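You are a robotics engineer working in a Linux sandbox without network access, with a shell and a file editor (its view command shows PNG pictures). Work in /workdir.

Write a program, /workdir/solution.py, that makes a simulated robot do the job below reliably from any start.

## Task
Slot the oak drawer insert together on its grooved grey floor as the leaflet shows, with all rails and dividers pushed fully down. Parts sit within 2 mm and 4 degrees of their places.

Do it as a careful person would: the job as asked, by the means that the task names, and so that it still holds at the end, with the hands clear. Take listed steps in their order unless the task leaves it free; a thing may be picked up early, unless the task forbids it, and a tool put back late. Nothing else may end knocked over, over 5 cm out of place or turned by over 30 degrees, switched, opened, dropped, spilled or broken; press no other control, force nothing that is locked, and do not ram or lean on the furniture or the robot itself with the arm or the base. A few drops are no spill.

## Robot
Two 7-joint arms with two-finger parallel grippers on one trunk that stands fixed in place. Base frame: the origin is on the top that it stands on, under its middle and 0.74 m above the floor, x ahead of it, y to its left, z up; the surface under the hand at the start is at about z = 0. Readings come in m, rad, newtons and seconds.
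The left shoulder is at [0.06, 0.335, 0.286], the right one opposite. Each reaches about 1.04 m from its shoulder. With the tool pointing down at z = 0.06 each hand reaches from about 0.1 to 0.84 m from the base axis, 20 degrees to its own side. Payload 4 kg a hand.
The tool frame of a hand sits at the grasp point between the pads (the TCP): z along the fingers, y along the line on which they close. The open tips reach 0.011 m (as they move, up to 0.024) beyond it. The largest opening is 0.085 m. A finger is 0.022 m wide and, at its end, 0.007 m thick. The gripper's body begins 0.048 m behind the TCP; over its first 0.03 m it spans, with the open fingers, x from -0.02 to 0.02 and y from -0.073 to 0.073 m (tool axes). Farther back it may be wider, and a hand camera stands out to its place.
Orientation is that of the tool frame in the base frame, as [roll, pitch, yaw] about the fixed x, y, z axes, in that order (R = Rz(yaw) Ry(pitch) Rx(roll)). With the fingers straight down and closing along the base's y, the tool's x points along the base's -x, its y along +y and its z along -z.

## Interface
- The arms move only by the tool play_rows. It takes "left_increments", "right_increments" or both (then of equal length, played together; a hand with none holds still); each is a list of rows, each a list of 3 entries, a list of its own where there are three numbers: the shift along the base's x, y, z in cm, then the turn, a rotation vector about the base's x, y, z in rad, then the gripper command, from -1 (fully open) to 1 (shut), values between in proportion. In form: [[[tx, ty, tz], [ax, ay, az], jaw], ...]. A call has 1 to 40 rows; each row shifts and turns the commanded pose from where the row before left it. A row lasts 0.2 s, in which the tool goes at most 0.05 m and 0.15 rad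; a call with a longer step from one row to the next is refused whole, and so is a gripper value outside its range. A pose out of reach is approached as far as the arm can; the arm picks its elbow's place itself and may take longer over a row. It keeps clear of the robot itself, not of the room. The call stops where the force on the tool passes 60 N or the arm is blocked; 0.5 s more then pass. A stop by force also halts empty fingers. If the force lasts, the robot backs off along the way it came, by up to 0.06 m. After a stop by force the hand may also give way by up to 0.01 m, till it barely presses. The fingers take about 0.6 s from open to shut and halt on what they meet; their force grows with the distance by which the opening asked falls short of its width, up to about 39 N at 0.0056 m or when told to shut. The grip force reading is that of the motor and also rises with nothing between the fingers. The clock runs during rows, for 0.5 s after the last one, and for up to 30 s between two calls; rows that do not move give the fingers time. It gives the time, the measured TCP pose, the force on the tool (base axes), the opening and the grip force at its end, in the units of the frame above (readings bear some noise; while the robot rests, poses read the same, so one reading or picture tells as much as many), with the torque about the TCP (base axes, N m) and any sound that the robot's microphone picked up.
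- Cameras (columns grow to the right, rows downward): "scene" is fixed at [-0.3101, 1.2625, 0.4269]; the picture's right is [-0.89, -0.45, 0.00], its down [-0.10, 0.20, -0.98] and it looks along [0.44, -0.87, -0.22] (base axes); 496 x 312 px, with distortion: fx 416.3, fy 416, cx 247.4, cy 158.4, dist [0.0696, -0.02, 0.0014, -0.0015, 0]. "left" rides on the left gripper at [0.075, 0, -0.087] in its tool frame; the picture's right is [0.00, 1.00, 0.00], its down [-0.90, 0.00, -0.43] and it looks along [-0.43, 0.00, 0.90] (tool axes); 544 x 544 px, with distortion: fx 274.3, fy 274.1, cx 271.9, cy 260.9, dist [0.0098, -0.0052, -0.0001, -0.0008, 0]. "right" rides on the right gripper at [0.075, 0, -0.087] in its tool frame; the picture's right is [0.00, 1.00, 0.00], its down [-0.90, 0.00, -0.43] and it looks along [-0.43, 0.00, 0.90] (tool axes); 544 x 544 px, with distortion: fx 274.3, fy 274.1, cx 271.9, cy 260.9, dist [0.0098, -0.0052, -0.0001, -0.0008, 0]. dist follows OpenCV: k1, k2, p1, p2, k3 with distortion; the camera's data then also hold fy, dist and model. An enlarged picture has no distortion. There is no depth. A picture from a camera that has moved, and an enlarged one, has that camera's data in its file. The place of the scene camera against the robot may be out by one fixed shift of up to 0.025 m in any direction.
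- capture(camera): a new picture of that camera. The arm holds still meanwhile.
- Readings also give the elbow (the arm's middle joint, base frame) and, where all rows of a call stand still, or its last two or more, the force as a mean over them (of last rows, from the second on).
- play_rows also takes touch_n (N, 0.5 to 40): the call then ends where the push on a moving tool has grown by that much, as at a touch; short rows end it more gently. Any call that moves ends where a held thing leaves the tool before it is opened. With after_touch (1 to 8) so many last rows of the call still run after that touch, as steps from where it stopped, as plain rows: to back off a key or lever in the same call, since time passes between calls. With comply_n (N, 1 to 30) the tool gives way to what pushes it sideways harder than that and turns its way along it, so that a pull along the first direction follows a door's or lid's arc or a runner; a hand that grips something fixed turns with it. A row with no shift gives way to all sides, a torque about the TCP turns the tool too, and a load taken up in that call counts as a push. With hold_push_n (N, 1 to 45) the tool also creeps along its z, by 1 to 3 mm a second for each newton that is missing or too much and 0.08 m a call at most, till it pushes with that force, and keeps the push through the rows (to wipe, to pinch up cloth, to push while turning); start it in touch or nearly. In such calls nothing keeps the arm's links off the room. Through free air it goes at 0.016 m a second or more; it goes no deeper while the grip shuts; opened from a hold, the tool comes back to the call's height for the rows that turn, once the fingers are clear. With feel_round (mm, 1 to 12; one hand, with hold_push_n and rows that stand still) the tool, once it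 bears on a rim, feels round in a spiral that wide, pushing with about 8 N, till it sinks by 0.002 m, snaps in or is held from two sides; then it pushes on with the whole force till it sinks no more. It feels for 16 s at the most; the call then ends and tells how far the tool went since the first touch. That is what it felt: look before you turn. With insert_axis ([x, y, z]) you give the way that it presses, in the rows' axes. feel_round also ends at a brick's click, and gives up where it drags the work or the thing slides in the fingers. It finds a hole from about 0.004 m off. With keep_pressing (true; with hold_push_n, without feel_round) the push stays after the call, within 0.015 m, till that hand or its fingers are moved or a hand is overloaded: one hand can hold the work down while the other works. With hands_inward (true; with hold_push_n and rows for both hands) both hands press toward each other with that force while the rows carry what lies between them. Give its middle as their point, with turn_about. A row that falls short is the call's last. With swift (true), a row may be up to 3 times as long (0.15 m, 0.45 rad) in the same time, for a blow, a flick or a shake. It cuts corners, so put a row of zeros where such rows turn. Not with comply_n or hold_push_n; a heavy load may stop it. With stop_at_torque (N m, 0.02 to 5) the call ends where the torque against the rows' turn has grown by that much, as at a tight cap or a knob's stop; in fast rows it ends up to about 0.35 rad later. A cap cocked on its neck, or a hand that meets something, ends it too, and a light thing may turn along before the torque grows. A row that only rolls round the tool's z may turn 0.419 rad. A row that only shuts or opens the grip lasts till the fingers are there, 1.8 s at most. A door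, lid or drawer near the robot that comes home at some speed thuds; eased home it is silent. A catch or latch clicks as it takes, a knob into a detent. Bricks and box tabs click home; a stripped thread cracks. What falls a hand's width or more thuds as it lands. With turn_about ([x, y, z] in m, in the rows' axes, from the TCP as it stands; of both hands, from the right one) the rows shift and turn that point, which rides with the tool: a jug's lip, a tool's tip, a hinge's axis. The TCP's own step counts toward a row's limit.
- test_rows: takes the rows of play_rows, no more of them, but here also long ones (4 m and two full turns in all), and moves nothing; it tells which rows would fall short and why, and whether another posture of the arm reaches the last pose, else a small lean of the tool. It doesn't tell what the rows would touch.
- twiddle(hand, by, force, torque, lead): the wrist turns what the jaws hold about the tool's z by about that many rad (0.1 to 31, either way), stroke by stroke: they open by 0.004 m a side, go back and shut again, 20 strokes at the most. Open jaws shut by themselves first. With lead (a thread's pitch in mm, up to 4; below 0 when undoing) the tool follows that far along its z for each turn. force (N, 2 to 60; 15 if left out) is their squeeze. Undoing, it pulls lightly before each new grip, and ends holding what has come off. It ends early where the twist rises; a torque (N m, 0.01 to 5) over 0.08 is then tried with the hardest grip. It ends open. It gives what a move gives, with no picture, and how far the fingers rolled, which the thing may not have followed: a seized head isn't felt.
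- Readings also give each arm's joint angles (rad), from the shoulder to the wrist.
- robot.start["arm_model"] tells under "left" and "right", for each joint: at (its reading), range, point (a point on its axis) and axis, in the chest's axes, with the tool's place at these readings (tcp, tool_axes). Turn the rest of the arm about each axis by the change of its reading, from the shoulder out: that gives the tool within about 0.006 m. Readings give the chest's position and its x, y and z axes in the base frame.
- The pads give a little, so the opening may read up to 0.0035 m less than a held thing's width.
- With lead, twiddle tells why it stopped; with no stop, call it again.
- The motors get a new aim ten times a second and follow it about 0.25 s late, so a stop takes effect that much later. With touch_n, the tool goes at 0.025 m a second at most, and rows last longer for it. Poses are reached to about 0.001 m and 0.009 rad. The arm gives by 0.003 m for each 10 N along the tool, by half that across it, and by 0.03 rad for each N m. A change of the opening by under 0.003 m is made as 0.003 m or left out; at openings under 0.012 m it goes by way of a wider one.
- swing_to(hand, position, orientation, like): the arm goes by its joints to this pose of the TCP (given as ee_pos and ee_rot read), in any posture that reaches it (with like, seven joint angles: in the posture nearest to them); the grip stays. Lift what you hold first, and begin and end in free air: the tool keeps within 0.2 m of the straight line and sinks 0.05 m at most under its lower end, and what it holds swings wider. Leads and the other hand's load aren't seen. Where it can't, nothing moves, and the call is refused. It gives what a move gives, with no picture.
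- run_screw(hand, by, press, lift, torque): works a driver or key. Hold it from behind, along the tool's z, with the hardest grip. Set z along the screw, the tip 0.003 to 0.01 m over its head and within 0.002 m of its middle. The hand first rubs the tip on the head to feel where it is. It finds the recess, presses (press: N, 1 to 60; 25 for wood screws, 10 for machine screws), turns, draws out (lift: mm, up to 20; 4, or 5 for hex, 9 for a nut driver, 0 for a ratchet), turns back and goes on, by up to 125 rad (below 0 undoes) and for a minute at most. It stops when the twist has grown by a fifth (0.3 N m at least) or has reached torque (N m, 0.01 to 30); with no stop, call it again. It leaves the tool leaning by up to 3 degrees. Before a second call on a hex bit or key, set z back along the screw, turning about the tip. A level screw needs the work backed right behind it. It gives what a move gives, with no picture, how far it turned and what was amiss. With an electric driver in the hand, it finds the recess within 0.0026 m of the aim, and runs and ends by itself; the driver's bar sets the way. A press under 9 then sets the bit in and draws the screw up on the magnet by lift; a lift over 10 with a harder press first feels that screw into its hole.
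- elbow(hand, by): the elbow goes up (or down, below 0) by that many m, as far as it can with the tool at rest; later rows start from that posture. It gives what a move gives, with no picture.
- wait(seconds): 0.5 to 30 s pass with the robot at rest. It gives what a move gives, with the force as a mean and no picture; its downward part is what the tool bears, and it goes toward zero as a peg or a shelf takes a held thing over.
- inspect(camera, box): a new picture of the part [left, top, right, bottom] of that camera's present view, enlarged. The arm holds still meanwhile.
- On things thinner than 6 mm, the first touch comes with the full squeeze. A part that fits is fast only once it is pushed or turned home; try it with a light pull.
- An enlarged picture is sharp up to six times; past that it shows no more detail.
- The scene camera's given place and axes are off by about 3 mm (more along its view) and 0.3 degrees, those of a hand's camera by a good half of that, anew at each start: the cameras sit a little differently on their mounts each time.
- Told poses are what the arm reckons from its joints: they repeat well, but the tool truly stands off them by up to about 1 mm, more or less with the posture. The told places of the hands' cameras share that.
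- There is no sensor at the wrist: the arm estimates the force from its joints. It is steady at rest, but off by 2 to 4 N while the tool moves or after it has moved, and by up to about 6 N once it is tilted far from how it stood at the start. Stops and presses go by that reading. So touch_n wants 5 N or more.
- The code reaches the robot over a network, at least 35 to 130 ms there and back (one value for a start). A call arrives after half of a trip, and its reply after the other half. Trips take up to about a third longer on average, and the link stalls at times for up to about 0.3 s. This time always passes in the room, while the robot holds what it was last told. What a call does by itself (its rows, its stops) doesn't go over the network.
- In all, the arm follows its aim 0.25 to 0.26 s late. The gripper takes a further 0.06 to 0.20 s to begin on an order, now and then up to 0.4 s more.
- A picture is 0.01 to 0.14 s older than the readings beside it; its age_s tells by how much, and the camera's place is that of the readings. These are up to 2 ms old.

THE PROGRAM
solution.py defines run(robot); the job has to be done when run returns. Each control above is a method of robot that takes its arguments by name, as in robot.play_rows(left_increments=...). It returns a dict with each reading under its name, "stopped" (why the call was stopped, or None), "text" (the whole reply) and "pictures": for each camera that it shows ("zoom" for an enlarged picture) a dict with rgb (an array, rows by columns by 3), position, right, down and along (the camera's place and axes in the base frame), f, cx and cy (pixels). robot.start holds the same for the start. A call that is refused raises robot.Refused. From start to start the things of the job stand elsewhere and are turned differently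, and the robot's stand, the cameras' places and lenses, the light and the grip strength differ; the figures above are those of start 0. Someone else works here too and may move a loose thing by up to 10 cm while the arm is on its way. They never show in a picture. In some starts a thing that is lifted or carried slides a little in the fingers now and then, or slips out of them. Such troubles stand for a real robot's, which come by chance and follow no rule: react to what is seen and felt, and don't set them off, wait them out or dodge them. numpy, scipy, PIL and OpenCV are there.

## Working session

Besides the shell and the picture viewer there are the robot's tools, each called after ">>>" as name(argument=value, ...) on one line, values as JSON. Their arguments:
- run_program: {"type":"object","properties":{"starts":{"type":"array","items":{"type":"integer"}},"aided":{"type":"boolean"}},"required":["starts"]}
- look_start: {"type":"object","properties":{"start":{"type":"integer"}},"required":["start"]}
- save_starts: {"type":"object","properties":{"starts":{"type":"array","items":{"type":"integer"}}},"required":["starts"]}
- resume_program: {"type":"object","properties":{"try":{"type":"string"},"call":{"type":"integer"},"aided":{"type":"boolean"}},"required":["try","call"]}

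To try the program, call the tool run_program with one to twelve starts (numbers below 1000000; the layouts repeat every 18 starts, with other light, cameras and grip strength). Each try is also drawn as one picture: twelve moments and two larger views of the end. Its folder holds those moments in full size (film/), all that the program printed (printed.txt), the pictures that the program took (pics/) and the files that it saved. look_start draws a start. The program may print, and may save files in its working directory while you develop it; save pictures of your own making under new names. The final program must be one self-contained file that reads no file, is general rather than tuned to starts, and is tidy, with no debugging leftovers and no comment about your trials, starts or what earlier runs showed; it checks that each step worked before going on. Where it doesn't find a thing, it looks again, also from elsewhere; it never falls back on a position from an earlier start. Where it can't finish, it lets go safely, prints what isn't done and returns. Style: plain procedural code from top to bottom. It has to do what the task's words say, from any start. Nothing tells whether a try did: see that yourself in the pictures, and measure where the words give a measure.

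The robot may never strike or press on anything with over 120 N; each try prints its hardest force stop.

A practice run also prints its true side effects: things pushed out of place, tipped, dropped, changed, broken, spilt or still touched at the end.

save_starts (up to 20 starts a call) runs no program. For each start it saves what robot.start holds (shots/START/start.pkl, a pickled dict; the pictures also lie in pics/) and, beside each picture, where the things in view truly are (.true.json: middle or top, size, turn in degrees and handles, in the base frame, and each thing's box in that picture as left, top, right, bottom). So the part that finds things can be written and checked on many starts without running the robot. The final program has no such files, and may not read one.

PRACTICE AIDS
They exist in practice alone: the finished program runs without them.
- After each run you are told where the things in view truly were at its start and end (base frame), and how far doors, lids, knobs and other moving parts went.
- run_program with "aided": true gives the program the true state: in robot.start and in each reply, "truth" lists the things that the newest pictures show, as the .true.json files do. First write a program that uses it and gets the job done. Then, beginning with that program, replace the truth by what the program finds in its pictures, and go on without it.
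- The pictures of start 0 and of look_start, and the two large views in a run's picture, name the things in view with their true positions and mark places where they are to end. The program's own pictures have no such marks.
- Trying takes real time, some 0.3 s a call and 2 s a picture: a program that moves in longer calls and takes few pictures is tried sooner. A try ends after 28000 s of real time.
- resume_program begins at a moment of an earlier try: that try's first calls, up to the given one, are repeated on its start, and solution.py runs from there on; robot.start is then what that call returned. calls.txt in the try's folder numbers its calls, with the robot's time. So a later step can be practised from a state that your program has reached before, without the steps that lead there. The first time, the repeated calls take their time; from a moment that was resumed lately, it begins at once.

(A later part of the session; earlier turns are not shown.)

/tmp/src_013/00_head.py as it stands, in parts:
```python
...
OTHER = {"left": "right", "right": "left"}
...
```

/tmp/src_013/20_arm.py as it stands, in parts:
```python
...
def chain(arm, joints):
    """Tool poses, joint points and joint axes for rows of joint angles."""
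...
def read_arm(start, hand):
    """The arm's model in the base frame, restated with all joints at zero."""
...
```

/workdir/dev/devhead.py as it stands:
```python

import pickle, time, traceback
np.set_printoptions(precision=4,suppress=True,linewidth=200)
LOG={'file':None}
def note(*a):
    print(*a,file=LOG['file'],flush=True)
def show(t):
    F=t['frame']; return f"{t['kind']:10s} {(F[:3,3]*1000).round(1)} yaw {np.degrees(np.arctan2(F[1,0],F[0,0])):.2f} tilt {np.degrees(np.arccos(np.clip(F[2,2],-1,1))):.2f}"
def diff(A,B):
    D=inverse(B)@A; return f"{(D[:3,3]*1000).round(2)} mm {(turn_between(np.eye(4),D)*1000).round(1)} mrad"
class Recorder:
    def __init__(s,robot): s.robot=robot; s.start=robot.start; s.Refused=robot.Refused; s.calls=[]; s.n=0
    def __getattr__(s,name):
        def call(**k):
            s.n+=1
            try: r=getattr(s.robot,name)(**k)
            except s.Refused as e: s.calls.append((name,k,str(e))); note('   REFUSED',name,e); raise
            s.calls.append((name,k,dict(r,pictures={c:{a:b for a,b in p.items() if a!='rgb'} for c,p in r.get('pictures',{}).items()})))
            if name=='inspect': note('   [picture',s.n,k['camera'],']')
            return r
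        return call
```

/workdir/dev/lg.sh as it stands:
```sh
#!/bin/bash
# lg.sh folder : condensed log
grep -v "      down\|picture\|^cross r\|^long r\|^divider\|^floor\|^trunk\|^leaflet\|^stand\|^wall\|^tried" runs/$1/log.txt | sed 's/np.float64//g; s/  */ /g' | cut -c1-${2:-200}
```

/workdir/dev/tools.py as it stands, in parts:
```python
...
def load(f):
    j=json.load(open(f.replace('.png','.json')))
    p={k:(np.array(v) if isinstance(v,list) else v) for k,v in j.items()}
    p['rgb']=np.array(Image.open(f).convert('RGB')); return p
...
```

View /workdir/runs/013_start25/film.png

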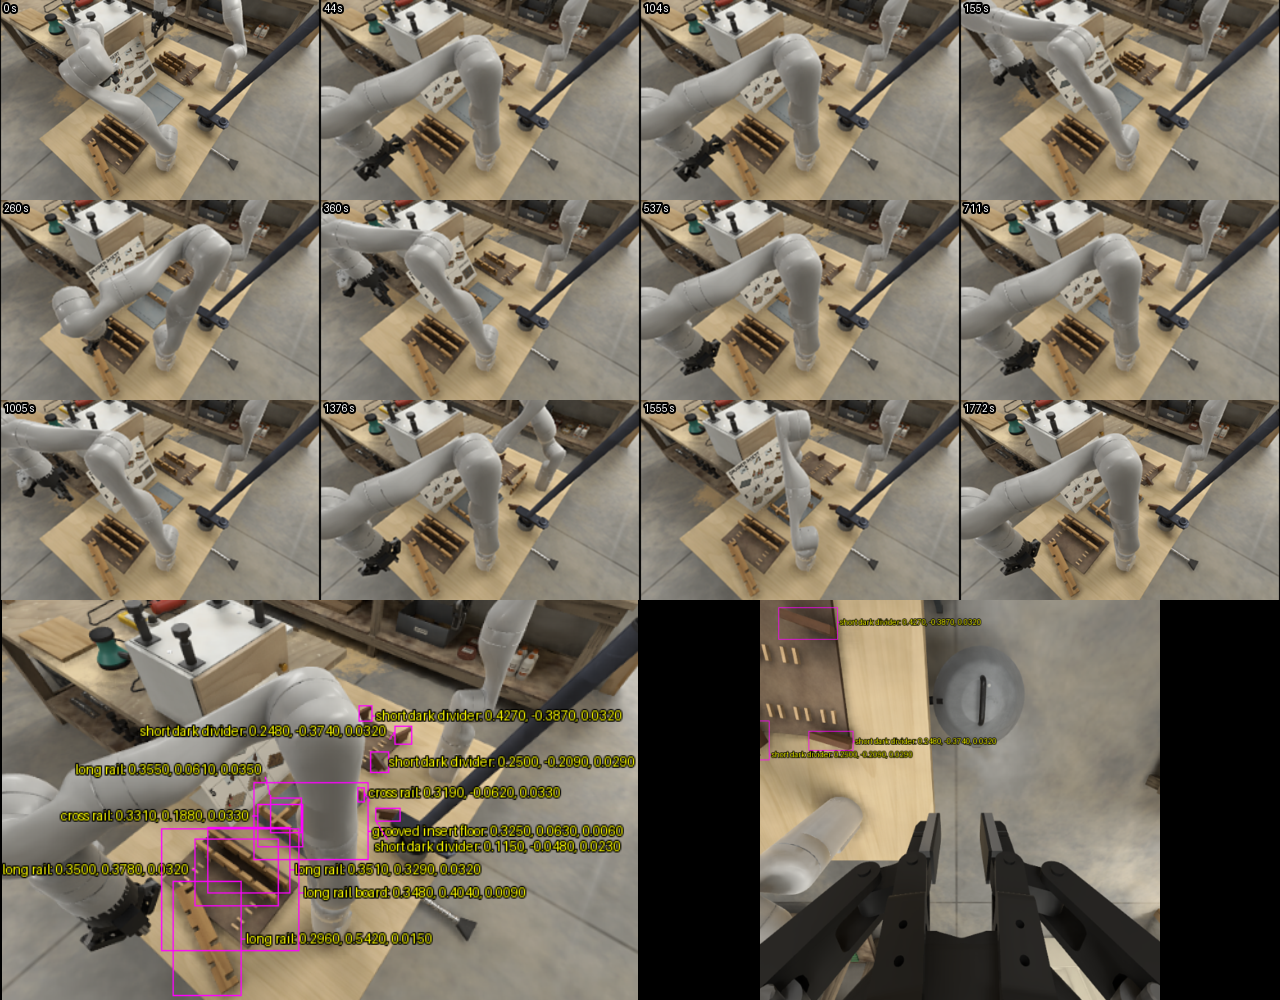

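```bash
cd /workdir && grep -n "^tried\|TROUBLE\|no stand" runs/013_start25/log.txt | cut -c1-260 | head -40; for s in 18 20 22 28 30 33 35; do echo $s $(grep -c "^tried" runs/013_start$s/log.txt) $(grep "^tried" runs/013_start$s/log.txt | cut -d' ' -f2 | tr '\n' ' ') $(grep ^cpu runs/013_start$s/log.txt) nostand $(grep -c "no stand" runs/013_start$s/log.txt); done; grep -n "^cross r\|^long r\|^divider\|^floor\|^leaflet" runs/013_start25/log.txt | head -32 | cut -c1-120
```

```text
27:tried 301 [('l', 0.83, 2.15), ('l', 0.85, 1.94), ('l', 0.87, 1.91), ('l', 0.9, 1.87), ('c', 0.85, 1.27), ('c', 0.9, 1.19), ('c', 0.88, 1.15), ('d', 0.9, 0.72), ('d', 0.91, 0.69), ('d', 0.86, 0.42)]
71:tried 301 [('l', 0.87, 4.55), ('l', 0.85, 4.51), ('l', 0.88, 4.32), ('l', 0.82, 4.04), ('c', 0.85, 2.56), ('c', 0.88, 2.45), ('c', 0.88, 2.29), ('d', 0.91, 1.36), ('d', 0.87, 0.85)]
102:!! TROUBLE a cross rail slipped out of the fingers
128:tried 301 [('l', 0.87, 2.18), ('l', 0.9, 2.13), ('l', 0.82, 2.05), ('l', 0.87, 1.96), ('c', 0.86, 1.4), ('c', 0.86, 1.09), ('c', 0.87, 1.04), ('d', 0.9, 0.85), ('d', 0.88, 0.69), ('d', 0.88, 0.47)]
173:tried 301 [('l', 0.83, 4.17), ('l', 0.9, 4.15), ('l', 0.86, 4.06), ('l', 0.89, 3.78), ('c', 0.86, 2.84), ('c', 0.86, 2.23), ('c', 0.86, 2.2), ('d', 0.89, 1.69), ('d', 0.89, 1.39), ('d', 0.86, 0.88)]
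200:!! TROUBLE a cross rail slipped out of the fingers
228:tried 301 [('l', 0.85, 2.2), ('l', 0.86, 2.19), ('l', 0.85, 2.1), ('l', 0.82, 2.01), ('c', 0.86, 1.68), ('c', 0.85, 1.21), ('c', 0.87, 1.12), ('d', 0.89, 0.98), ('d', 0.91, 0.73), ('d', 0.88, 0.44)]
272:tried 301 [('l', 0.87, 4.66), ('l', 0.85, 4.42), ('l', 0.86, 4.37), ('l', 0.83, 4.18), ('c', 0.93, 3.41), ('c', 0.87, 2.22), ('c', 0.86, 2.22), ('d', 0.89, 1.87), ('d', 0.9, 1.41), ('d', 0.88, 0.89)]
301:!! TROUBLE a cross rail slipped out of the fingers
327:tried 301 [('l', 0.83, 2.2), ('l', 0.91, 1.94), ('l', 0.88, 1.83), ('l', 0.84, 1.79), ('c', 0.9, 1.67), ('c', 0.86, 1.13), ('c', 0.86, 1.11), ('d', 0.89, 0.95), ('d', 0.9, 0.7), ('d', 0.86, 0.43)]
371:tried 301 [('l', 0.86, 4.38), ('l', 0.83, 4.24), ('l', 0.82, 4.12), ('l', 0.88, 3.91), ('c', 0.91, 3.28), ('c', 0.85, 2.51), ('c', 0.87, 2.25), ('d', 0.89, 1.94), ('d', 0.9, 1.41), ('d', 0.87, 0.85)]
421:!! TROUBLE a cross rail slipped out of the fingers
449:tried 301 [('l', 0.86, 2.65), ('l', 0.83, 2.16), ('l', 0.89, 2.15), ('l', 0.89, 2.07), ('c', 0.9, 1.94), ('c', 0.86, 1.08), ('c', 0.87, 1.04), ('d', 0.88, 0.74), ('d', 0.88, 0.64), ('d', 0.88, 0.48)]
494:tried 301 [('l', 0.83, 4.36), ('l', 0.86, 4.18), ('l', 0.9, 4.03), ('l', 0.88, 3.96), ('c', 0.89, 3.93), ('c', 0.86, 2.18), ('c', 0.87, 2.15), ('d', 0.88, 1.5), ('d', 0.89, 1.35), ('d', 0.87, 0.91)]
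541:!! TROUBLE it found no way there; nothing moved
571:tried 301 [('l', 0.87, 2.2), ('l', 0.86, 2.19), ('l', 0.87, 2.04), ('c', 0.85, 2.02), ('l', 0.82, 1.95), ('c', 0.86, 1.19), ('c', 0.87, 1.12), ('d', 0.88, 0.73), ('d', 0.91, 0.68), ('d', 0.87, 0.42)]
615:tried 301 [('l', 0.86, 5.07), ('l', 0.88, 4.72), ('l', 0.87, 4.09), ('l', 0.82, 4.0), ('c', 0.86, 2.26), ('c', 0.86, 2.2), ('d', 0.88, 1.48), ('d', 0.89, 1.33), ('d', 0.87, 0.88)]
694:!! TROUBLE no cross rail is in sight and within reach
720:tried 298 [('l', 0.86, 2.21), ('l', 0.83, 2.1), ('l', 0.9, 1.96), ('c', 0.85, 1.92), ('l', 0.84, 1.79), ('d', 0.88, 0.8), ('d', 0.9, 0.7), ('d', 0.86, 0.64), ('d', 0.87, 0.44)]
832:!! TROUBLE a long rail slipped out of the fingers
859:tried 301 [('l', 0.86, 2.17), ('l', 0.86, 2.16), ('l', 0.82, 1.97), ('d', 0.89, 0.89), ('d', 0.9, 0.71), ('d', 0.88, 0.43)]
903:tried 301 [('l', 0.85, 4.87), ('l', 0.88, 4.69), ('l', 0.82, 4.18), ('d', 0.89, 1.7), ('d', 0.88, 1.36), ('d', 0.87, 0.89)]
930:!! TROUBLE a long rail slipped out of the fingers
18 2 174 20 cpu 75.769225328 nostand 0
20 4 130 86 26 22 cpu 108.92034282 nostand 2
22 1 101 cpu 51.903673463 nostand 0
28 1 211 cpu 60.602245456000006 nostand 0
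30 1 85 cpu 46.074777217 nostand 0
33 2 93 54 cpu 70.24667222400001 nostand 4
35 1 112 cpu 48.52452235 nostand 3
28:floor      [325.6  63.    6. ] yaw -92.98 tilt 0.02 [ 0.89 25.46]
29:cross rail [ 454.  -328.7   33.9] yaw 174.23 tilt 0.16 [0.86 3.46]
30:cross rail [ 459.  -279.1   33.5] yaw 174.24 tilt 0.54 [0.91 2.97]
31:cross rail [ 464.  -229.2   33.3] yaw -5.79 tilt 0.35 [0.88 3.05]
32:long rail  [296.9 543.   14.8] yaw 160.51 tilt 90.20 [0.84 6.52]
33:long rail  [351.4 329.2  31.4] yaw 1.53 tilt 0.17 [0.85 5.62]
34:long rail  [350.2 379.2  31.4] yaw 1.53 tilt 0.13 [0.87 5.13]
35:long rail  [348.8 429.2  31.3] yaw 1.54 tilt 0.21 [0.9  4.65]
36:divider    [114.8 -47.5  22.6] yaw 27.29 tilt 0.64 [0.9  1.82]
37:divider    [ 248.3 -374.1   32.5] yaw 72.17 tilt 0.32 [0.91 1.7 ]
38:divider    [ 427.  -387.1   32.5] yaw 73.64 tilt 0.17 [0.86 1.18]
40:cross rack [ 411.5 -299.2    0.2] yaw -5.74 tilt 0.01 [ 0.82 12.72]
41:long rack  [349.5 404.1  -0. ] yaw 1.53 tilt 0.01 [ 0.82 12.65]
42:leaflet    [479.2  64.9   5.3] yaw -90.09 tilt 28.77 [0.71 3.13]
72:floor      [325.7  63.    5.9] yaw -92.96 tilt 0.03 [ 0.89 50.79]
73:cross rail [ 454.2 -328.5   33.8] yaw 174.25 tilt 0.18 [0.86 7.23]
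74:cross rail [ 459.2 -278.9   33.6] yaw 174.25 tilt 0.56 [0.9  6.05]
75:cross rail [ 464.2 -229.1   33.2] yaw 174.25 tilt 0.34 [0.89 6.04]
76:long rail  [350.2 379.2  31.5] yaw 1.56 tilt 0.09 [ 0.87 12.33]
77:long rail  [351.5 329.2  31.3] yaw 1.57 tilt 0.09 [ 0.86 11.46]
78:long rail  [348.8 429.2  31.5] yaw 1.57 tilt 0.18 [ 0.89 10.84]
79:long rail  [296.8 542.9  14.7] yaw 160.54 tilt 90.46 [ 0.83 12.58]
80:divider    [ 248.5 -374.    32.4] yaw 72.15 tilt 0.24 [0.91 3.33]
81:divider    [ 427.3 -386.9   32.4] yaw 73.63 tilt 0.26 [0.87 2.32]
83:cross rack [ 411.8 -299.1    0.1] yaw -5.72 tilt 0.02 [ 0.82 25.24]
84:long rack  [349.5 404.2  -0.2] yaw 1.57 tilt 0.01 [ 0.83 24.5 ]
85:leaflet    [479.2  65.1   5.5] yaw -90.06 tilt 28.83 [0.67 6.13]
129:floor      [325.7  62.9   6. ] yaw -92.93 tilt 0.05 [ 0.88 23.6 ]
130:cross rail [362.9  45.9  36.2] yaw 176.41 tilt 0.23 [0.87 3.87]
131:cross rail [ 464.2 -229.    33.5] yaw -5.75 tilt 0.38 [0.86 3.04]
132:cross rail [ 454.2 -328.6   33.5] yaw 174.25 tilt 0.46 [0.87 2.82]
133:long rail  [351.4 329.2  31.3] yaw 1.59 tilt 0.24 [0.88 5.88]
```

```bash
cd /workdir && python3 - <<'EOF'
exec(open('dev/lib.py').read())
for f in ('013_start25','013_start20'):
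    d=pickle.load(open(f'runs/{f}/calls.pkl','rb')); C=d['calls']
    for i,(n,k,r) in enumerate(C):
        if isinstance(r,str):
            prev=[c for c in C[:i] if isinstance(c[2],dict) and 'left_ee_pos' in c[2]][-1][2]; h=k['hand']
            arm=read_arm(d['start'],h); j0=np.array(prev[h+'_joint angles']); j1=np.array(k['like'])
            T,P,_=chain(arm,np.linspace(j0,j1,8))
            print(f,i+1,h,r,'from',prev[h+'_ee_pos'],'to',np.array(k['position']),j0,j1,'other',prev[OTHER[h]+'_ee_pos'],prev[OTHER[h]+'_elbow']); print(T[:,:3,3].T)
EOF
dev/lg.sh 013_start20 140 | grep -A14 "meeting" | grep -v "^ floor" | cut -c1-150 | head -60; dev/lg.sh 013_start33 160 | grep -B5 -A3 TROUBLE
```

```text
013_start25 356 left it found no way there; nothing moved from [0.3416, -0.1688, 0.1787] to [0.384 0.025 0.151] [ 0.728  0.529 -0.065  1.99  -1.557  0.51   0.606] [ 0.751  0.493  0.     1.751 -0.001  0.898  2.442] other [0.25, -0.6199, 0.3504] [0.0768, -0.362, 0.7052]
[[ 0.34   0.323  0.311  0.305  0.31   0.324  0.349  0.384]
 [-0.17  -0.163 -0.147 -0.123 -0.092 -0.055 -0.016  0.025]
 [ 0.179  0.178  0.172  0.163  0.154  0.147  0.145  0.151]]
013_start20 499 left it found no way there; nothing moved from [0.3905, -0.0448, 0.1242] to [ 0.399 -0.062  0.168] [ 0.817  0.63  -0.044  1.599  0.031  0.901  0.7  ] [ 0.479  0.517  0.     2.035 -1.357  0.683 -0.899] other [0.2503, -0.6194, 0.3499] [0.074, -0.3619, 0.7051]
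[[ 0.39   0.365  0.347  0.339  0.342  0.353  0.373  0.399]
 [-0.045 -0.047 -0.053 -0.062 -0.07  -0.074 -0.072 -0.062]
 [ 0.125  0.121  0.123  0.13   0.139  0.15   0.16   0.168]]
== meeting [0.4069 0.3726 0.1719] [ 0.0016 -0.6966 -0.7174]
 travel left [0.4069 0.3726 0.1719] [0.0005 0.0054] [-0. 0. -0. -0. 0. -0. -0.] 464.2
 grip [-0.57 0.62 -1.09] mm [-0. 2.2 3.5] mrad [0.76 0.39]
== take right long rail [399.7 361.4 159.4] yaw 0.44 tilt 45.61 cost 0.52 at [-0.045 0. 0.0265] way [ 0. 0. -1.] depth 0.02 opening 0.026000
 travel right [ 0.5729 -0.2196 0.3154] [0.0009 0.0045] [-0. 0. -0. -0. 0. -0. -0.] 468.9
 travel right [0.3552 0.2779 0.2408] [0.0007 0.0014] [-0. 0. -0. -0. 0. -0. -0.] 472.0
 sight [-0.23 -1.51 -0.02] mm [-4. -0.1 4.7] mrad 0.83 [('f', 0.74, 0.38), ('c', 0.63, 0.19), ('l', 0.77, 0.3), ('l', 0.78, 2.33)]
 sight [-0.35 -1.29 0.12] mm [-3.1 -0.1 4.1] mrad 0.81 [('f', 0.87, 0.23), ('c', 0.61, 0.09), ('l', 0.8, 2.08)]
 at grasp [-0.44 0.09 0.09] mm [ 2.6 -3.1 3.9] mrad [3.1 0.5 1.6]
 closed 0.0121 36.9 [3. 0.6 1.6]
 travel left [0.25 0.62 0.35] [0.0005 0.0051] [ 0. -0. 0. 0. -0. -0. 0.] 485.3
== slot right ('long rail', 0, 90) 0.0 0.026000000000000002
 travel right [0.2988 0.2628 0.151 ] [0.0006 0.0022] [ 0. 0. 0. -0. -0. 0. 0.] 490.0
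 grip [ 0.36 0.04 -0.09] mm [-0. -0.5 -0.4] mrad [0.8 0.3]
--
== meeting [ 0.3997 -0.2979 0.1816] [ 0.0001 0.4987 -0.8668]
 travel right [ 0.3997 -0.2979 0.1816] [0.0002 0.0054] [ 0. -0. 0. -0. 0. 0. -0.] 706.7
 slide? 0.68 [ 0.93 -0.76 0.91] mm [-33.6 2.3 1. ] mrad [0.86 0.26]
 grip [ 0.93 -0.76 0.91] mm [-33.6 2.3 1. ] mrad [0.86 0.26]
!! TROUBLE the other hand finds no hold on the part
== aside right divider [390. -40. 6.] yaw 180.00 tilt 90.00 0.35
 travel right [ 0.3907 -0.0239 0.1103] [0.0004 0.0077] [-0. -0. -0. 0. 0. -0. -0.] 715.4
 travel right [ 0.393 -0.0591 0.3908] [0.0009 0.0037] [ 0. -0. 0. -0. -0. 0. 0.] 726.4
 travel right [ 0.3923 -0.17 0.3865] [0.0005 0.0009] [ 0. -0. 0. 0. -0. -0. 0.] 729.2
 travel right [ 0.2149 -0.2006 0.3729] [0.0001 0.0014] [-0. 0. -0. -0. -0. 0. 0.] 732.9
 travel right [ 0.1951 -0.4319 0.3851] [0.0006 0.0046] [ 0.1 -0. 0.1 0. 0. -0. -0. ] 738.4
 travel right [ 0.4704 -0.3947 0.4095] [0.0003 0.0031] [ 0. -0. 0. 0. -0. -0. 0.] 744.3
 travel right [ 0.3508 -0.3017 0.3687] [0.0007 0.0034] [-0. 0. -0. -0. -0. 0. 0.] 747.9
 travel right [ 0.25 -0.62 0.35] [0.0004 0.0052] [-0. -0. -0. 0. 0. -0. -0.] 751.7
 travel left [0.2435 0.1525 0.365 ] [0.0002 0.0037] [-0. 0. -0. -0. -0. 0. 0.] 757.0
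--
== meeting [ 0.3994 -0.0624 0.1682] [-0. -0.6947 -0.7193]
 REFUSED swing_to it found no way there; nothing moved
!! TROUBLE it found no way there; nothing moved
== aside left divider [390. -40. 6.] yaw 0.00 tilt 90.00 0.25
 travel left [ 0.3894 -0.0331 0.1142] [0.0004 0.0038] [ 0. -0. 0. 0. -0. -0. 0.] 818.5
 stopped stopped in row 3 (left hand): the force on the tool changed by as much as was asked; the commanded pose now lies on the row's line,
 travel left [0.4961 0.3621 0.2424] [0.0006 0.003 ] [-0. 0. -0. -0. 0. 0. -0.] 832.9
 travel left [0.25 0.62 0.35] [0.0004 0.0052] [ 0.1 -0. 0.1 0. -0. -0. 0. ] 838.5
 travel right [ 0.4562 -0.3664 0.3906] [0.0003 0.0059] [-0. -0. -0. 0. -0. -0. -0.] 841.4
 travel right [ 0.3759 -0.0173 0.3913] [0.0009 0.006 ] [-0. 0. -0. -0. 0. -0. -0.] 844.2
 travel right [ 0.3759 -0.129 0.3841] [0.0006 0.0035] [ 0. 0. 0. -0. -0. 0. 0.] 847.0
 travel right [ 0.1982 -0.1598 0.3803] [0.0005 0.0039] [-0.1 0. -0. -0. -0. 0. 0. ] 850.3
 travel right [ 0.1794 -0.3877 0.3776] [0.0003 0.0031] [-0. -0. -0. -0. 0. 0. 0.] 856.6
 travel right [ 0.4521 -0.3502 0.3993] [0.0006 0.0057] [-0. -0. -0. 0. 0. -0. -0.] 862.8
 travel right [ 0.335 -0.2622 0.3653] [0.0005 0.0047] [-0. -0. -0. 0. -0. -0. 0.] 865.8
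--
== meeting [ 0.3992 -0.0985 0.1679] [ 0. 0.6989 -0.7152]
 travel right [ 0.3992 -0.0985 0.1679] [0.0004 0.0032] [ 0. 0. 0. -0. -0. 0. 0.] 937.2
 slide? 0.57 [ 0.58 2.38 -1.57] mm [47.5 -2.9 0.5] mrad [0.69 0.17]
 grip [ 0.58 2.38 -1.57] mm [47.5 -2.9 0.5] mrad [0.69 0.17]
== take left divider [399.8 -82.6 160.5] yaw -179.94 tilt 48.49 cost 0.26 at [0. 0. 0.0265] way [ 0. 0. -1.] depth 0.02 opening 0.0260000000
 travel left [0.3998 0.0046 0.2377] [0.0002 0.0024] [-0. 0. -0. 0. 0. -0. -0.] 943.9
 sight [-0.87 -1.98 -0.27] mm [-1.3 2.6 2.5] mrad 0.55 [('f', 0.76, 0.23), ('c', 0.78, 0.06), ('l', 0.77, 0.24), ('c', 0.58, 2.81)]
 sight [-0.75 -1.71 -0.32] mm [-1.5 2.1 6.1] mrad 0.51 [('c', 0.6, 2.6)]
 at grasp [0.14 0.15 1.04] mm [ 2.3 -6.5 -0.4] mrad [ 2.7 -0.5 -1.6]
 closed 0.0121 37.3 [ 2.5 -0.9 -0.1]
 travel right [ 0.25 -0.62 0.35] [0.0005 0.0041] [ 0. 0. 0. -0. -0. 0. 0.] 960.9
== slot left ('divider', -20, 0) 0.26 0.026000000000000002
 travel left [0.3075 0.1692 0.1512] [0.0006 0.0032] [-0. 0. -0. -0. 0. 0. -0.] 966.2
 attempt 1 height -0.7
== take left long rail [310.8 591. 6.9] yaw 1.94 tilt 90.25 cost 5.45 at [-0.0398 -0.0222 0. ] way [-0.2474 0.9689 0. ] depth 0.007 opening 0.049999999999999996
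 travel left [0.2933 0.5909 0.1163] [0.0005 0.0043] [ 0. -0. 0. 0. -0. -0. 0.] 378.4
 sight [ 0.24 0.84 -0.6 ] mm [-0.2 0.5 2.1] mrad 0.91 [('l', 0.79, 1.14)]
 sight [-0.08 0.56 -0.88] mm [ 0.7 0.2 -1.1] mrad 0.15 [('l', 0.86, 0.68)]
!! TROUBLE a long rail is not where it was
 travel left [0.25 0.62 0.35] [0.0004 0.0054] [ 0. -0. 0. 0. 0. -0. -0.] 385.5
 travel right [ 0.393 -0.0591 0.3908] [0.0004 0.0061] [ 0. 0. -0. -0. 0. 0. -0.] 390.1
 travel right [ 0.3923 -0.17 0.3865] [0.0004 0.0025] [ 0. -0. 0. 0. -0. -0. 0.] 392.7
```

```bash
cd /workdir && ls && wc -l src/*
```

```text
dev
pics
runs
shots
solution.py
src
start0
summ.py
   15 src/00_head.py
   49 src/10_geom.py
   75 src/20_arm.py
  158 src/30_shapes.py
  126 src/40_view.py
   79 src/45_fit.py
  220 src/50_find.py
   73 src/55_insert.py
  187 src/60_move.py
  130 src/65_survey.py
  189 src/70_plan.py
  151 src/80_work.py
   85 src/90_run.py
 1537 total
```

```bash
cd /workdir && cat src/00_head.py src/10_geom.py src/20_arm.py src/30_shapes.py
```

```text
"""Slots the oak drawer insert together on its grooved floor, in the leaflet's order.

Lengths are in metres. A pose is a 4 x 4 matrix in the base frame. A part's own
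frame has x along its length, y through its thickness and z toward its top edge.
"""
import functools
import itertools

import cv2
import numpy as np
from scipy.spatial.transform import Rotation

HANDS = ("left", "right")
OTHER = {"left": "right", "right": "left"}
X, Y, Z = np.eye(3)


# ---------------------------------------------------------------- poses

def pose(position=(0, 0, 0), turn=(0, 0, 0)):
    """A pose from a position and a rotation vector or matrix."""
    turn = np.asarray(turn, float)
    out = np.eye(4)
    out[:3, :3] = turn if turn.ndim == 2 else cv2.Rodrigues(turn)[0]
    out[:3, 3] = position
    return out


def inverse(frame):
    return pose(-frame[:3, :3].T @ frame[:3, 3], frame[:3, :3].T)


def carry(frame, points):
    return points @ frame[:3, :3].T + frame[:3, 3]


def raised(frame, height):
    return pose(Z * height) @ frame


def backed(tool, distance):
    return tool @ pose(-Z * distance)


def levelled(frame, height):
    return pose([*frame[:2, 3], height], np.arctan2(frame[1, 0], frame[0, 0]) * Z)


def unit(vectors):
    return vectors / np.maximum(np.linalg.norm(vectors, axis=-1, keepdims=True), 1e-12)


def turn_between(start, end):
    return Rotation.from_matrix(end[:3, :3] @ start[:3, :3].T).as_rotvec()


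def apart(first, second):
    """Distance and angle between two poses."""
    return (np.linalg.norm(first[:3, 3] - second[:3, 3]),
            np.linalg.norm(turn_between(first, second)))


def wrapped(angle):
    return (angle + np.pi) % (2 * np.pi) - np.pi


# ---------------------------------------------------------------- arm kinematics

def chain(arm, joints):
    """Tool poses, joint points and joint axes for rows of joint angles."""
    count = len(joints)
    turn = np.tile(np.eye(3), (count, 1, 1))
    shift = np.zeros((count, 3))
    points, axes = [], []
    for k in range(7):
        points.append(turn @ arm["point"][k] + shift)
        axes.append(turn @ arm["axis"][k])
        step = Rotation.from_rotvec(np.outer(joints[:, k] - arm["at"][k], arm["axis"][k]))
        turn = turn @ step.as_matrix()
        shift = points[-1] - turn @ arm["point"][k]
    tools = np.tile(np.eye(4), (count, 1, 1))
    tools[:, :3, :3] = turn @ arm["tool"][:3, :3]
    tools[:, :3, 3] = turn @ arm["tool"][:3, 3] + shift
    return tools, np.stack(points, 1), np.stack(axes, 1)


def read_arm(start, hand):
    """The arm's model in the base frame, restated with all joints at zero."""
    told = start["arm_model"][hand]
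    chest = pose(start["chest position"], np.array(start["chest axes"]).T)
    arm = {"at": np.array(told["at"]), "point": carry(chest, np.array(told["point"])),
           "axis": unit(np.array(told["axis"])) @ chest[:3, :3].T,
           "tool": chest @ pose(told["tcp"], Rotation.from_matrix(
               np.array(told["tool_axes"]).T).as_matrix())}
    tools, points, axes = chain(arm, np.zeros((1, 7)))
    return {"at": np.zeros(7), "point": points[0], "axis": axes[0], "tool": tools[0],
            "range": np.array(told["range"])}


def settle_joints(arm, tools, joints, weights, rounds=8):
    """Moves joint angles until they give the tool poses; also tells which did."""
    for _ in range(rounds):
        now, points, axes = chain(arm, joints)
        twist = Rotation.from_matrix(tools[:, :3, :3] @ now[:, :3, :3].transpose(0, 2, 1))
        miss = np.hstack([tools[:, :3, 3] - now[:, :3, 3], 0.3 * twist.as_rotvec()])
        rates = np.concatenate([np.cross(axes, now[:, None, :3, 3] - points), 0.3 * axes], 2)
        rates = rates * weights[:, None]
        gram = rates.transpose(0, 2, 1) @ rates + 1e-5 * np.eye(6)
        step = (rates @ np.linalg.solve(gram, miss[..., None]))[..., 0] * weights
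        joints = joints + np.clip(step, -0.3, 0.3)
    return joints, np.linalg.norm(miss, axis=1) < 0.001


def joint_room(arm, joints):
    """How far the joints stay from their stops and from a stretched elbow or wrist, in rad."""
    room = np.minimum(joints - arm["range"][:, 0], arm["range"][:, 1] - joints)
    return np.minimum(room.min(1), np.minimum(joints[:, 3] - 0.35, joints[:, 5] - 0.15))


def postures(arm, tools):
    """Elbow-up joint angles for tool poses, with their room (below 0: out of reach)."""
    tools = np.asarray(tools)
    point, axis = arm["point"], arm["axis"]
    upper, fore = point[3, 2] - point[1, 2], point[5, 2] - point[3, 2]
    wrist = tools[:, :3, 3] - tools[:, :3, 2] * (arm["tool"][2, 3] - point[5, 2]) - point[1]
    span = np.clip(np.linalg.norm(wrist, axis=1), 0.15, upper + fore - 0.002)
    joints = np.zeros((len(tools), 7))
    joints[:, 0] = np.arctan2(wrist[:, 1], wrist[:, 0]) * np.sign(axis[0, 2])
    joints[:, 1] = (np.arctan2(np.hypot(wrist[:, 0], wrist[:, 1]), wrist[:, 2])
                    - np.arccos((upper ** 2 + span ** 2 - fore ** 2) / (2 * upper * span)))
    joints[:, 3] = np.arccos((span ** 2 - upper ** 2 - fore ** 2) / (2 * upper * fore))
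    home = arm["tool"][:3, :3]
    rest = home @ chain(arm, joints)[0][:, :3, :3].transpose(0, 2, 1) @ tools[:, :3, :3] @ home.T
    joints[:, 4] = np.arctan2(rest[:, 1, 2], rest[:, 0, 2]) * np.sign(axis[4, 2])
    joints[:, 5] = np.arccos(np.clip(rest[:, 2, 2], -1, 1))
    joints[:, 6] = np.arctan2(rest[:, 2, 1], -rest[:, 2, 0]) * np.sign(axis[6, 2])
    joints, met = settle_joints(arm, tools, joints, np.array([1, 1, 0, 1, 1, 1, 1.0]))
    joints = wrapped(joints)
    return joints, np.where(met, joint_room(arm, joints), -1.0)


# ---------------------------------------------------------------- shapes

def inside(boxes, points):
    points = points[..., None, :]
    return ((points > boxes[:, 0]) & (points < boxes[:, 1])).all(-1).any(-1)


def box_distance(boxes, points):
    """Distance from each point to the nearest box, below 0 within one."""
    beyond = np.maximum(boxes[:, 0] - points[..., None, :], points[..., None, :] - boxes[:, 1])
    outer = np.sqrt((np.maximum(beyond, 0) ** 2).sum(-1))
    return (outer + np.minimum(beyond.max(-1), 0)).min(-1)


def edges_of(boxes, step):
    """Short pieces of all edges of a solid, each with the normals of its two faces."""
    ticks = [np.unique(boxes[..., axis].round(6)) for axis in range(3)]
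    signs = np.array([[1, 1], [1, -1], [-1, 1], [-1, -1]])
    found = {key: [] for key in ("point", "along", "faces", "convex", "length")}
    for axis in range(3):
        order = np.roll([0, 1, 2], -axis)
        along, across = np.eye(3)[axis], np.eye(3)[order[1:]]
        cuts = np.unique(np.concatenate(
            [np.linspace(low, high, max(1, round((high - low) / step)) + 1)
             for low, high in zip(ticks[axis], ticks[axis][1:])]))
        piece, first, second = (grid.ravel() for grid in np.meshgrid(
            np.arange(len(cuts) - 1), ticks[order[1]], ticks[order[2]]))
        points = np.outer((cuts[piece] + cuts[piece + 1]) / 2, along) + np.c_[first, second] @ across
        solid = inside(boxes, points[:, None] + 1e-5 * signs @ across)
        keep = solid.sum(1) % 2 == 1
        found["point"].append(points[keep])
        found["along"].append(np.tile(along, (keep.sum(), 1)))
        found["faces"].append(-(solid[keep] @ signs)[..., None] * across)
        found["convex"].append(solid[keep].sum(1) == 1)
        found["length"].append(np.diff(cuts)[piece[keep]])
    return {key: np.concatenate(values) for key, values in found.items()}


def shape_of(spans, step=6):
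    """A solid from boxes given as (x from, x to, y from, y to, z from, z to) in mm."""
    boxes = np.array(spans, float).reshape(-1, 3, 2).transpose(0, 2, 1) / 1000
    bounds = np.array([boxes[:, 0].min(0), boxes[:, 1].max(0)])
    return {"boxes": boxes, "bounds": bounds, "half": (bounds[1] - bounds[0]) / 2,
            "fine": edges_of(boxes, step / 1000), "coarse": edges_of(boxes, 2.5 * step / 1000)}


def strip(length, height, notches):
    """A 12 mm strip with notches (middle, width, depth); a depth below 0 cuts from beneath."""
    spans, done, top = [], -length / 2, height / 2
    for middle, width, depth in sorted(notches):
        spans.append((done, middle - width / 2, -6, 6, -top, top))
        done = middle + width / 2
        spans.append((done - width, done, -6, 6, -top - min(depth, 0), top - max(depth, 0)))
    spans.append((done, length / 2, -6, 6, -top, top))
    return shape_of([span for span in spans if span[1] - span[0] > 0.01])


def grooved_floor():
    walls = [-150] + [x + side * 6.6 for x in GROOVES for side in (-1, 1)] + [150]
    lands = [(low, high, -106.7, 106.7, 2, 6) for low, high in zip(walls[::2], walls[1::2])]
    return shape_of([(-150, 150, -112, 112, -6, 2), (-150, 150, -112, -106.7, 2, 6),
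                     (-150, 150, 106.7, 112, 2, 6)] + lands, 8)


def rack(slots):
    lugs = [(x - 12, x + 12, y + side - 3, y + side + 3, 9, 17)
            for x, y in slots for side in (-10, 10)]
    return shape_of([(-160, 160, -105, 105, 0, 9)] + lugs, 10)


GROOVES = (-125, 35, 125)
SHAPES = {
    "cross rail": strip(212, 49, [(x, 13, 23) for x in (-90, -30, 30, 90)]),
    "long rail": strip(296, 45, [(x, 13, -23) for x in GROOVES]
                       + [(x, 13, 14.4) for x in (-70, -20, 80)]),
    "divider": strip(72, 45, [(x, 12.6, -31) for x in (-29.7, 29.7)]),
    "floor": grooved_floor(),
    "long rack": rack(itertools.product((-100, 100), (-75, -25, 25, 75))),
    "cross rack": rack([(-116, -75)] + list(itertools.product((-116, -15, 105), (-25, 25, 75)))),
    "leaflet": shape_of([(-210, 210, 0, 3, 0, 297)], 10),
    "stand": shape_of([(-225, 225, 3, 200, -100, 300)], 40),
    "wall": shape_of([(-500, 500, 190, 300, 0, 440)], 100),
    "trunk": shape_of([(-60, 50, -50, 50, 0, 300), (10, 110, 285, 385, 0, 330),
                       (10, 110, -385, -285, 0, 330)], 40),
}
PARTS = ("cross rail", "long rail", "divider")
LEAFLET_LEAN = 0.49

MOUNT_GIVE = np.array([0.0015] * 3 + [0.003] * 3)
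VIEW_GIVE = np.array([0.0005] * 3 + [0.002] * 3)
FREE = np.array([0.01] * 3 + [0.2] * 3)
LEVEL = np.array([0.01, 0.01, 0.0001, 0.0003, 0.0003, 0.1])
STANDING = np.array([0.01, 0.004, 0.002, 0.01, 0.02, 0.02])


def thing_of(kind, frame):
    give = FREE if kind in PARTS else STANDING if kind == "leaflet" else LEVEL
    return {"kind": kind, "shape": SHAPES[kind], "frame": frame, "give": give}


def without(things, *others):
    return [thing for thing in things if all(thing is not other for other in others)]


def gap_to(thing, points):
    return box_distance(thing["shape"]["boxes"], carry(inverse(thing["frame"]), points))


def outline(thing):
    return carry(thing["frame"], thing["shape"]["fine"]["point"])


def overlap(first, second):
    """Whether two things claim the same room."""
    for one, other in ((first, second), (second, first)):
        edges = one["shape"]["fine"]
        core = carry(one["frame"], edges["point"] - 0.003 * edges["faces"].sum(1))
        if np.mean(gap_to(other, core) < -0.001) > 0.04:
            return True
    return False


def clearance(first, second):
    """The least distance between two things, below 0 where they cut into each other."""
    least = 0.05
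    for one, other in ((first, second), (second, first)):
        edges = one["shape"]["fine"]
        points = carry(inverse(other["frame"]) @ one["frame"], edges["point"][edges["convex"]])
        points = points[box_distance(other["shape"]["bounds"][None], points) < least]
        if len(points):
            least = min(least, box_distance(other["shape"]["boxes"], points).min())
    return least


def tip_of(gap):
    """How far the fingertips reach beyond the grasp point at this opening."""
    return np.sqrt(0.057 ** 2 - (gap / 2 - 0.0047) ** 2) - 0.033


@functools.cache
def hand_shape(gap_mm):
    inner, tip = gap_mm / 2, 1000 * tip_of(gap_mm / 1000)
    finger = [(-11, 11, inner, inner + thick, tip - top, tip - bottom)
              for thick, bottom, top in ((7.5, 0, 6), (13, 6, 14), (18, 14, 24), (24, 24, 35))]
    finger += [(-18, 18, inner, inner + 33, -47, tip - 35),
               (-18, 18, min(inner - 1, 12), inner, -47, tip - 44)]
    mirrored = [(a, b, -d, -c, e, f) for a, b, c, d, e, f in finger]
    wide = 64 + inner / 4.5
    return shape_of(finger + mirrored + [
        (-20, 20, -wide, wide, -90, -47), (-45, 45, -45, 45, -350, -90),
        (-57, -45, -18, 18, -120, -82), (45, 98, -45, 45, -180, -113),
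        (62, 98, -22, 22, -113, -80)], 14)


def hand_at(tool, gap):
    return {"kind": "hand", "shape": hand_shape(round(gap * 1000)), "frame": tool}
```

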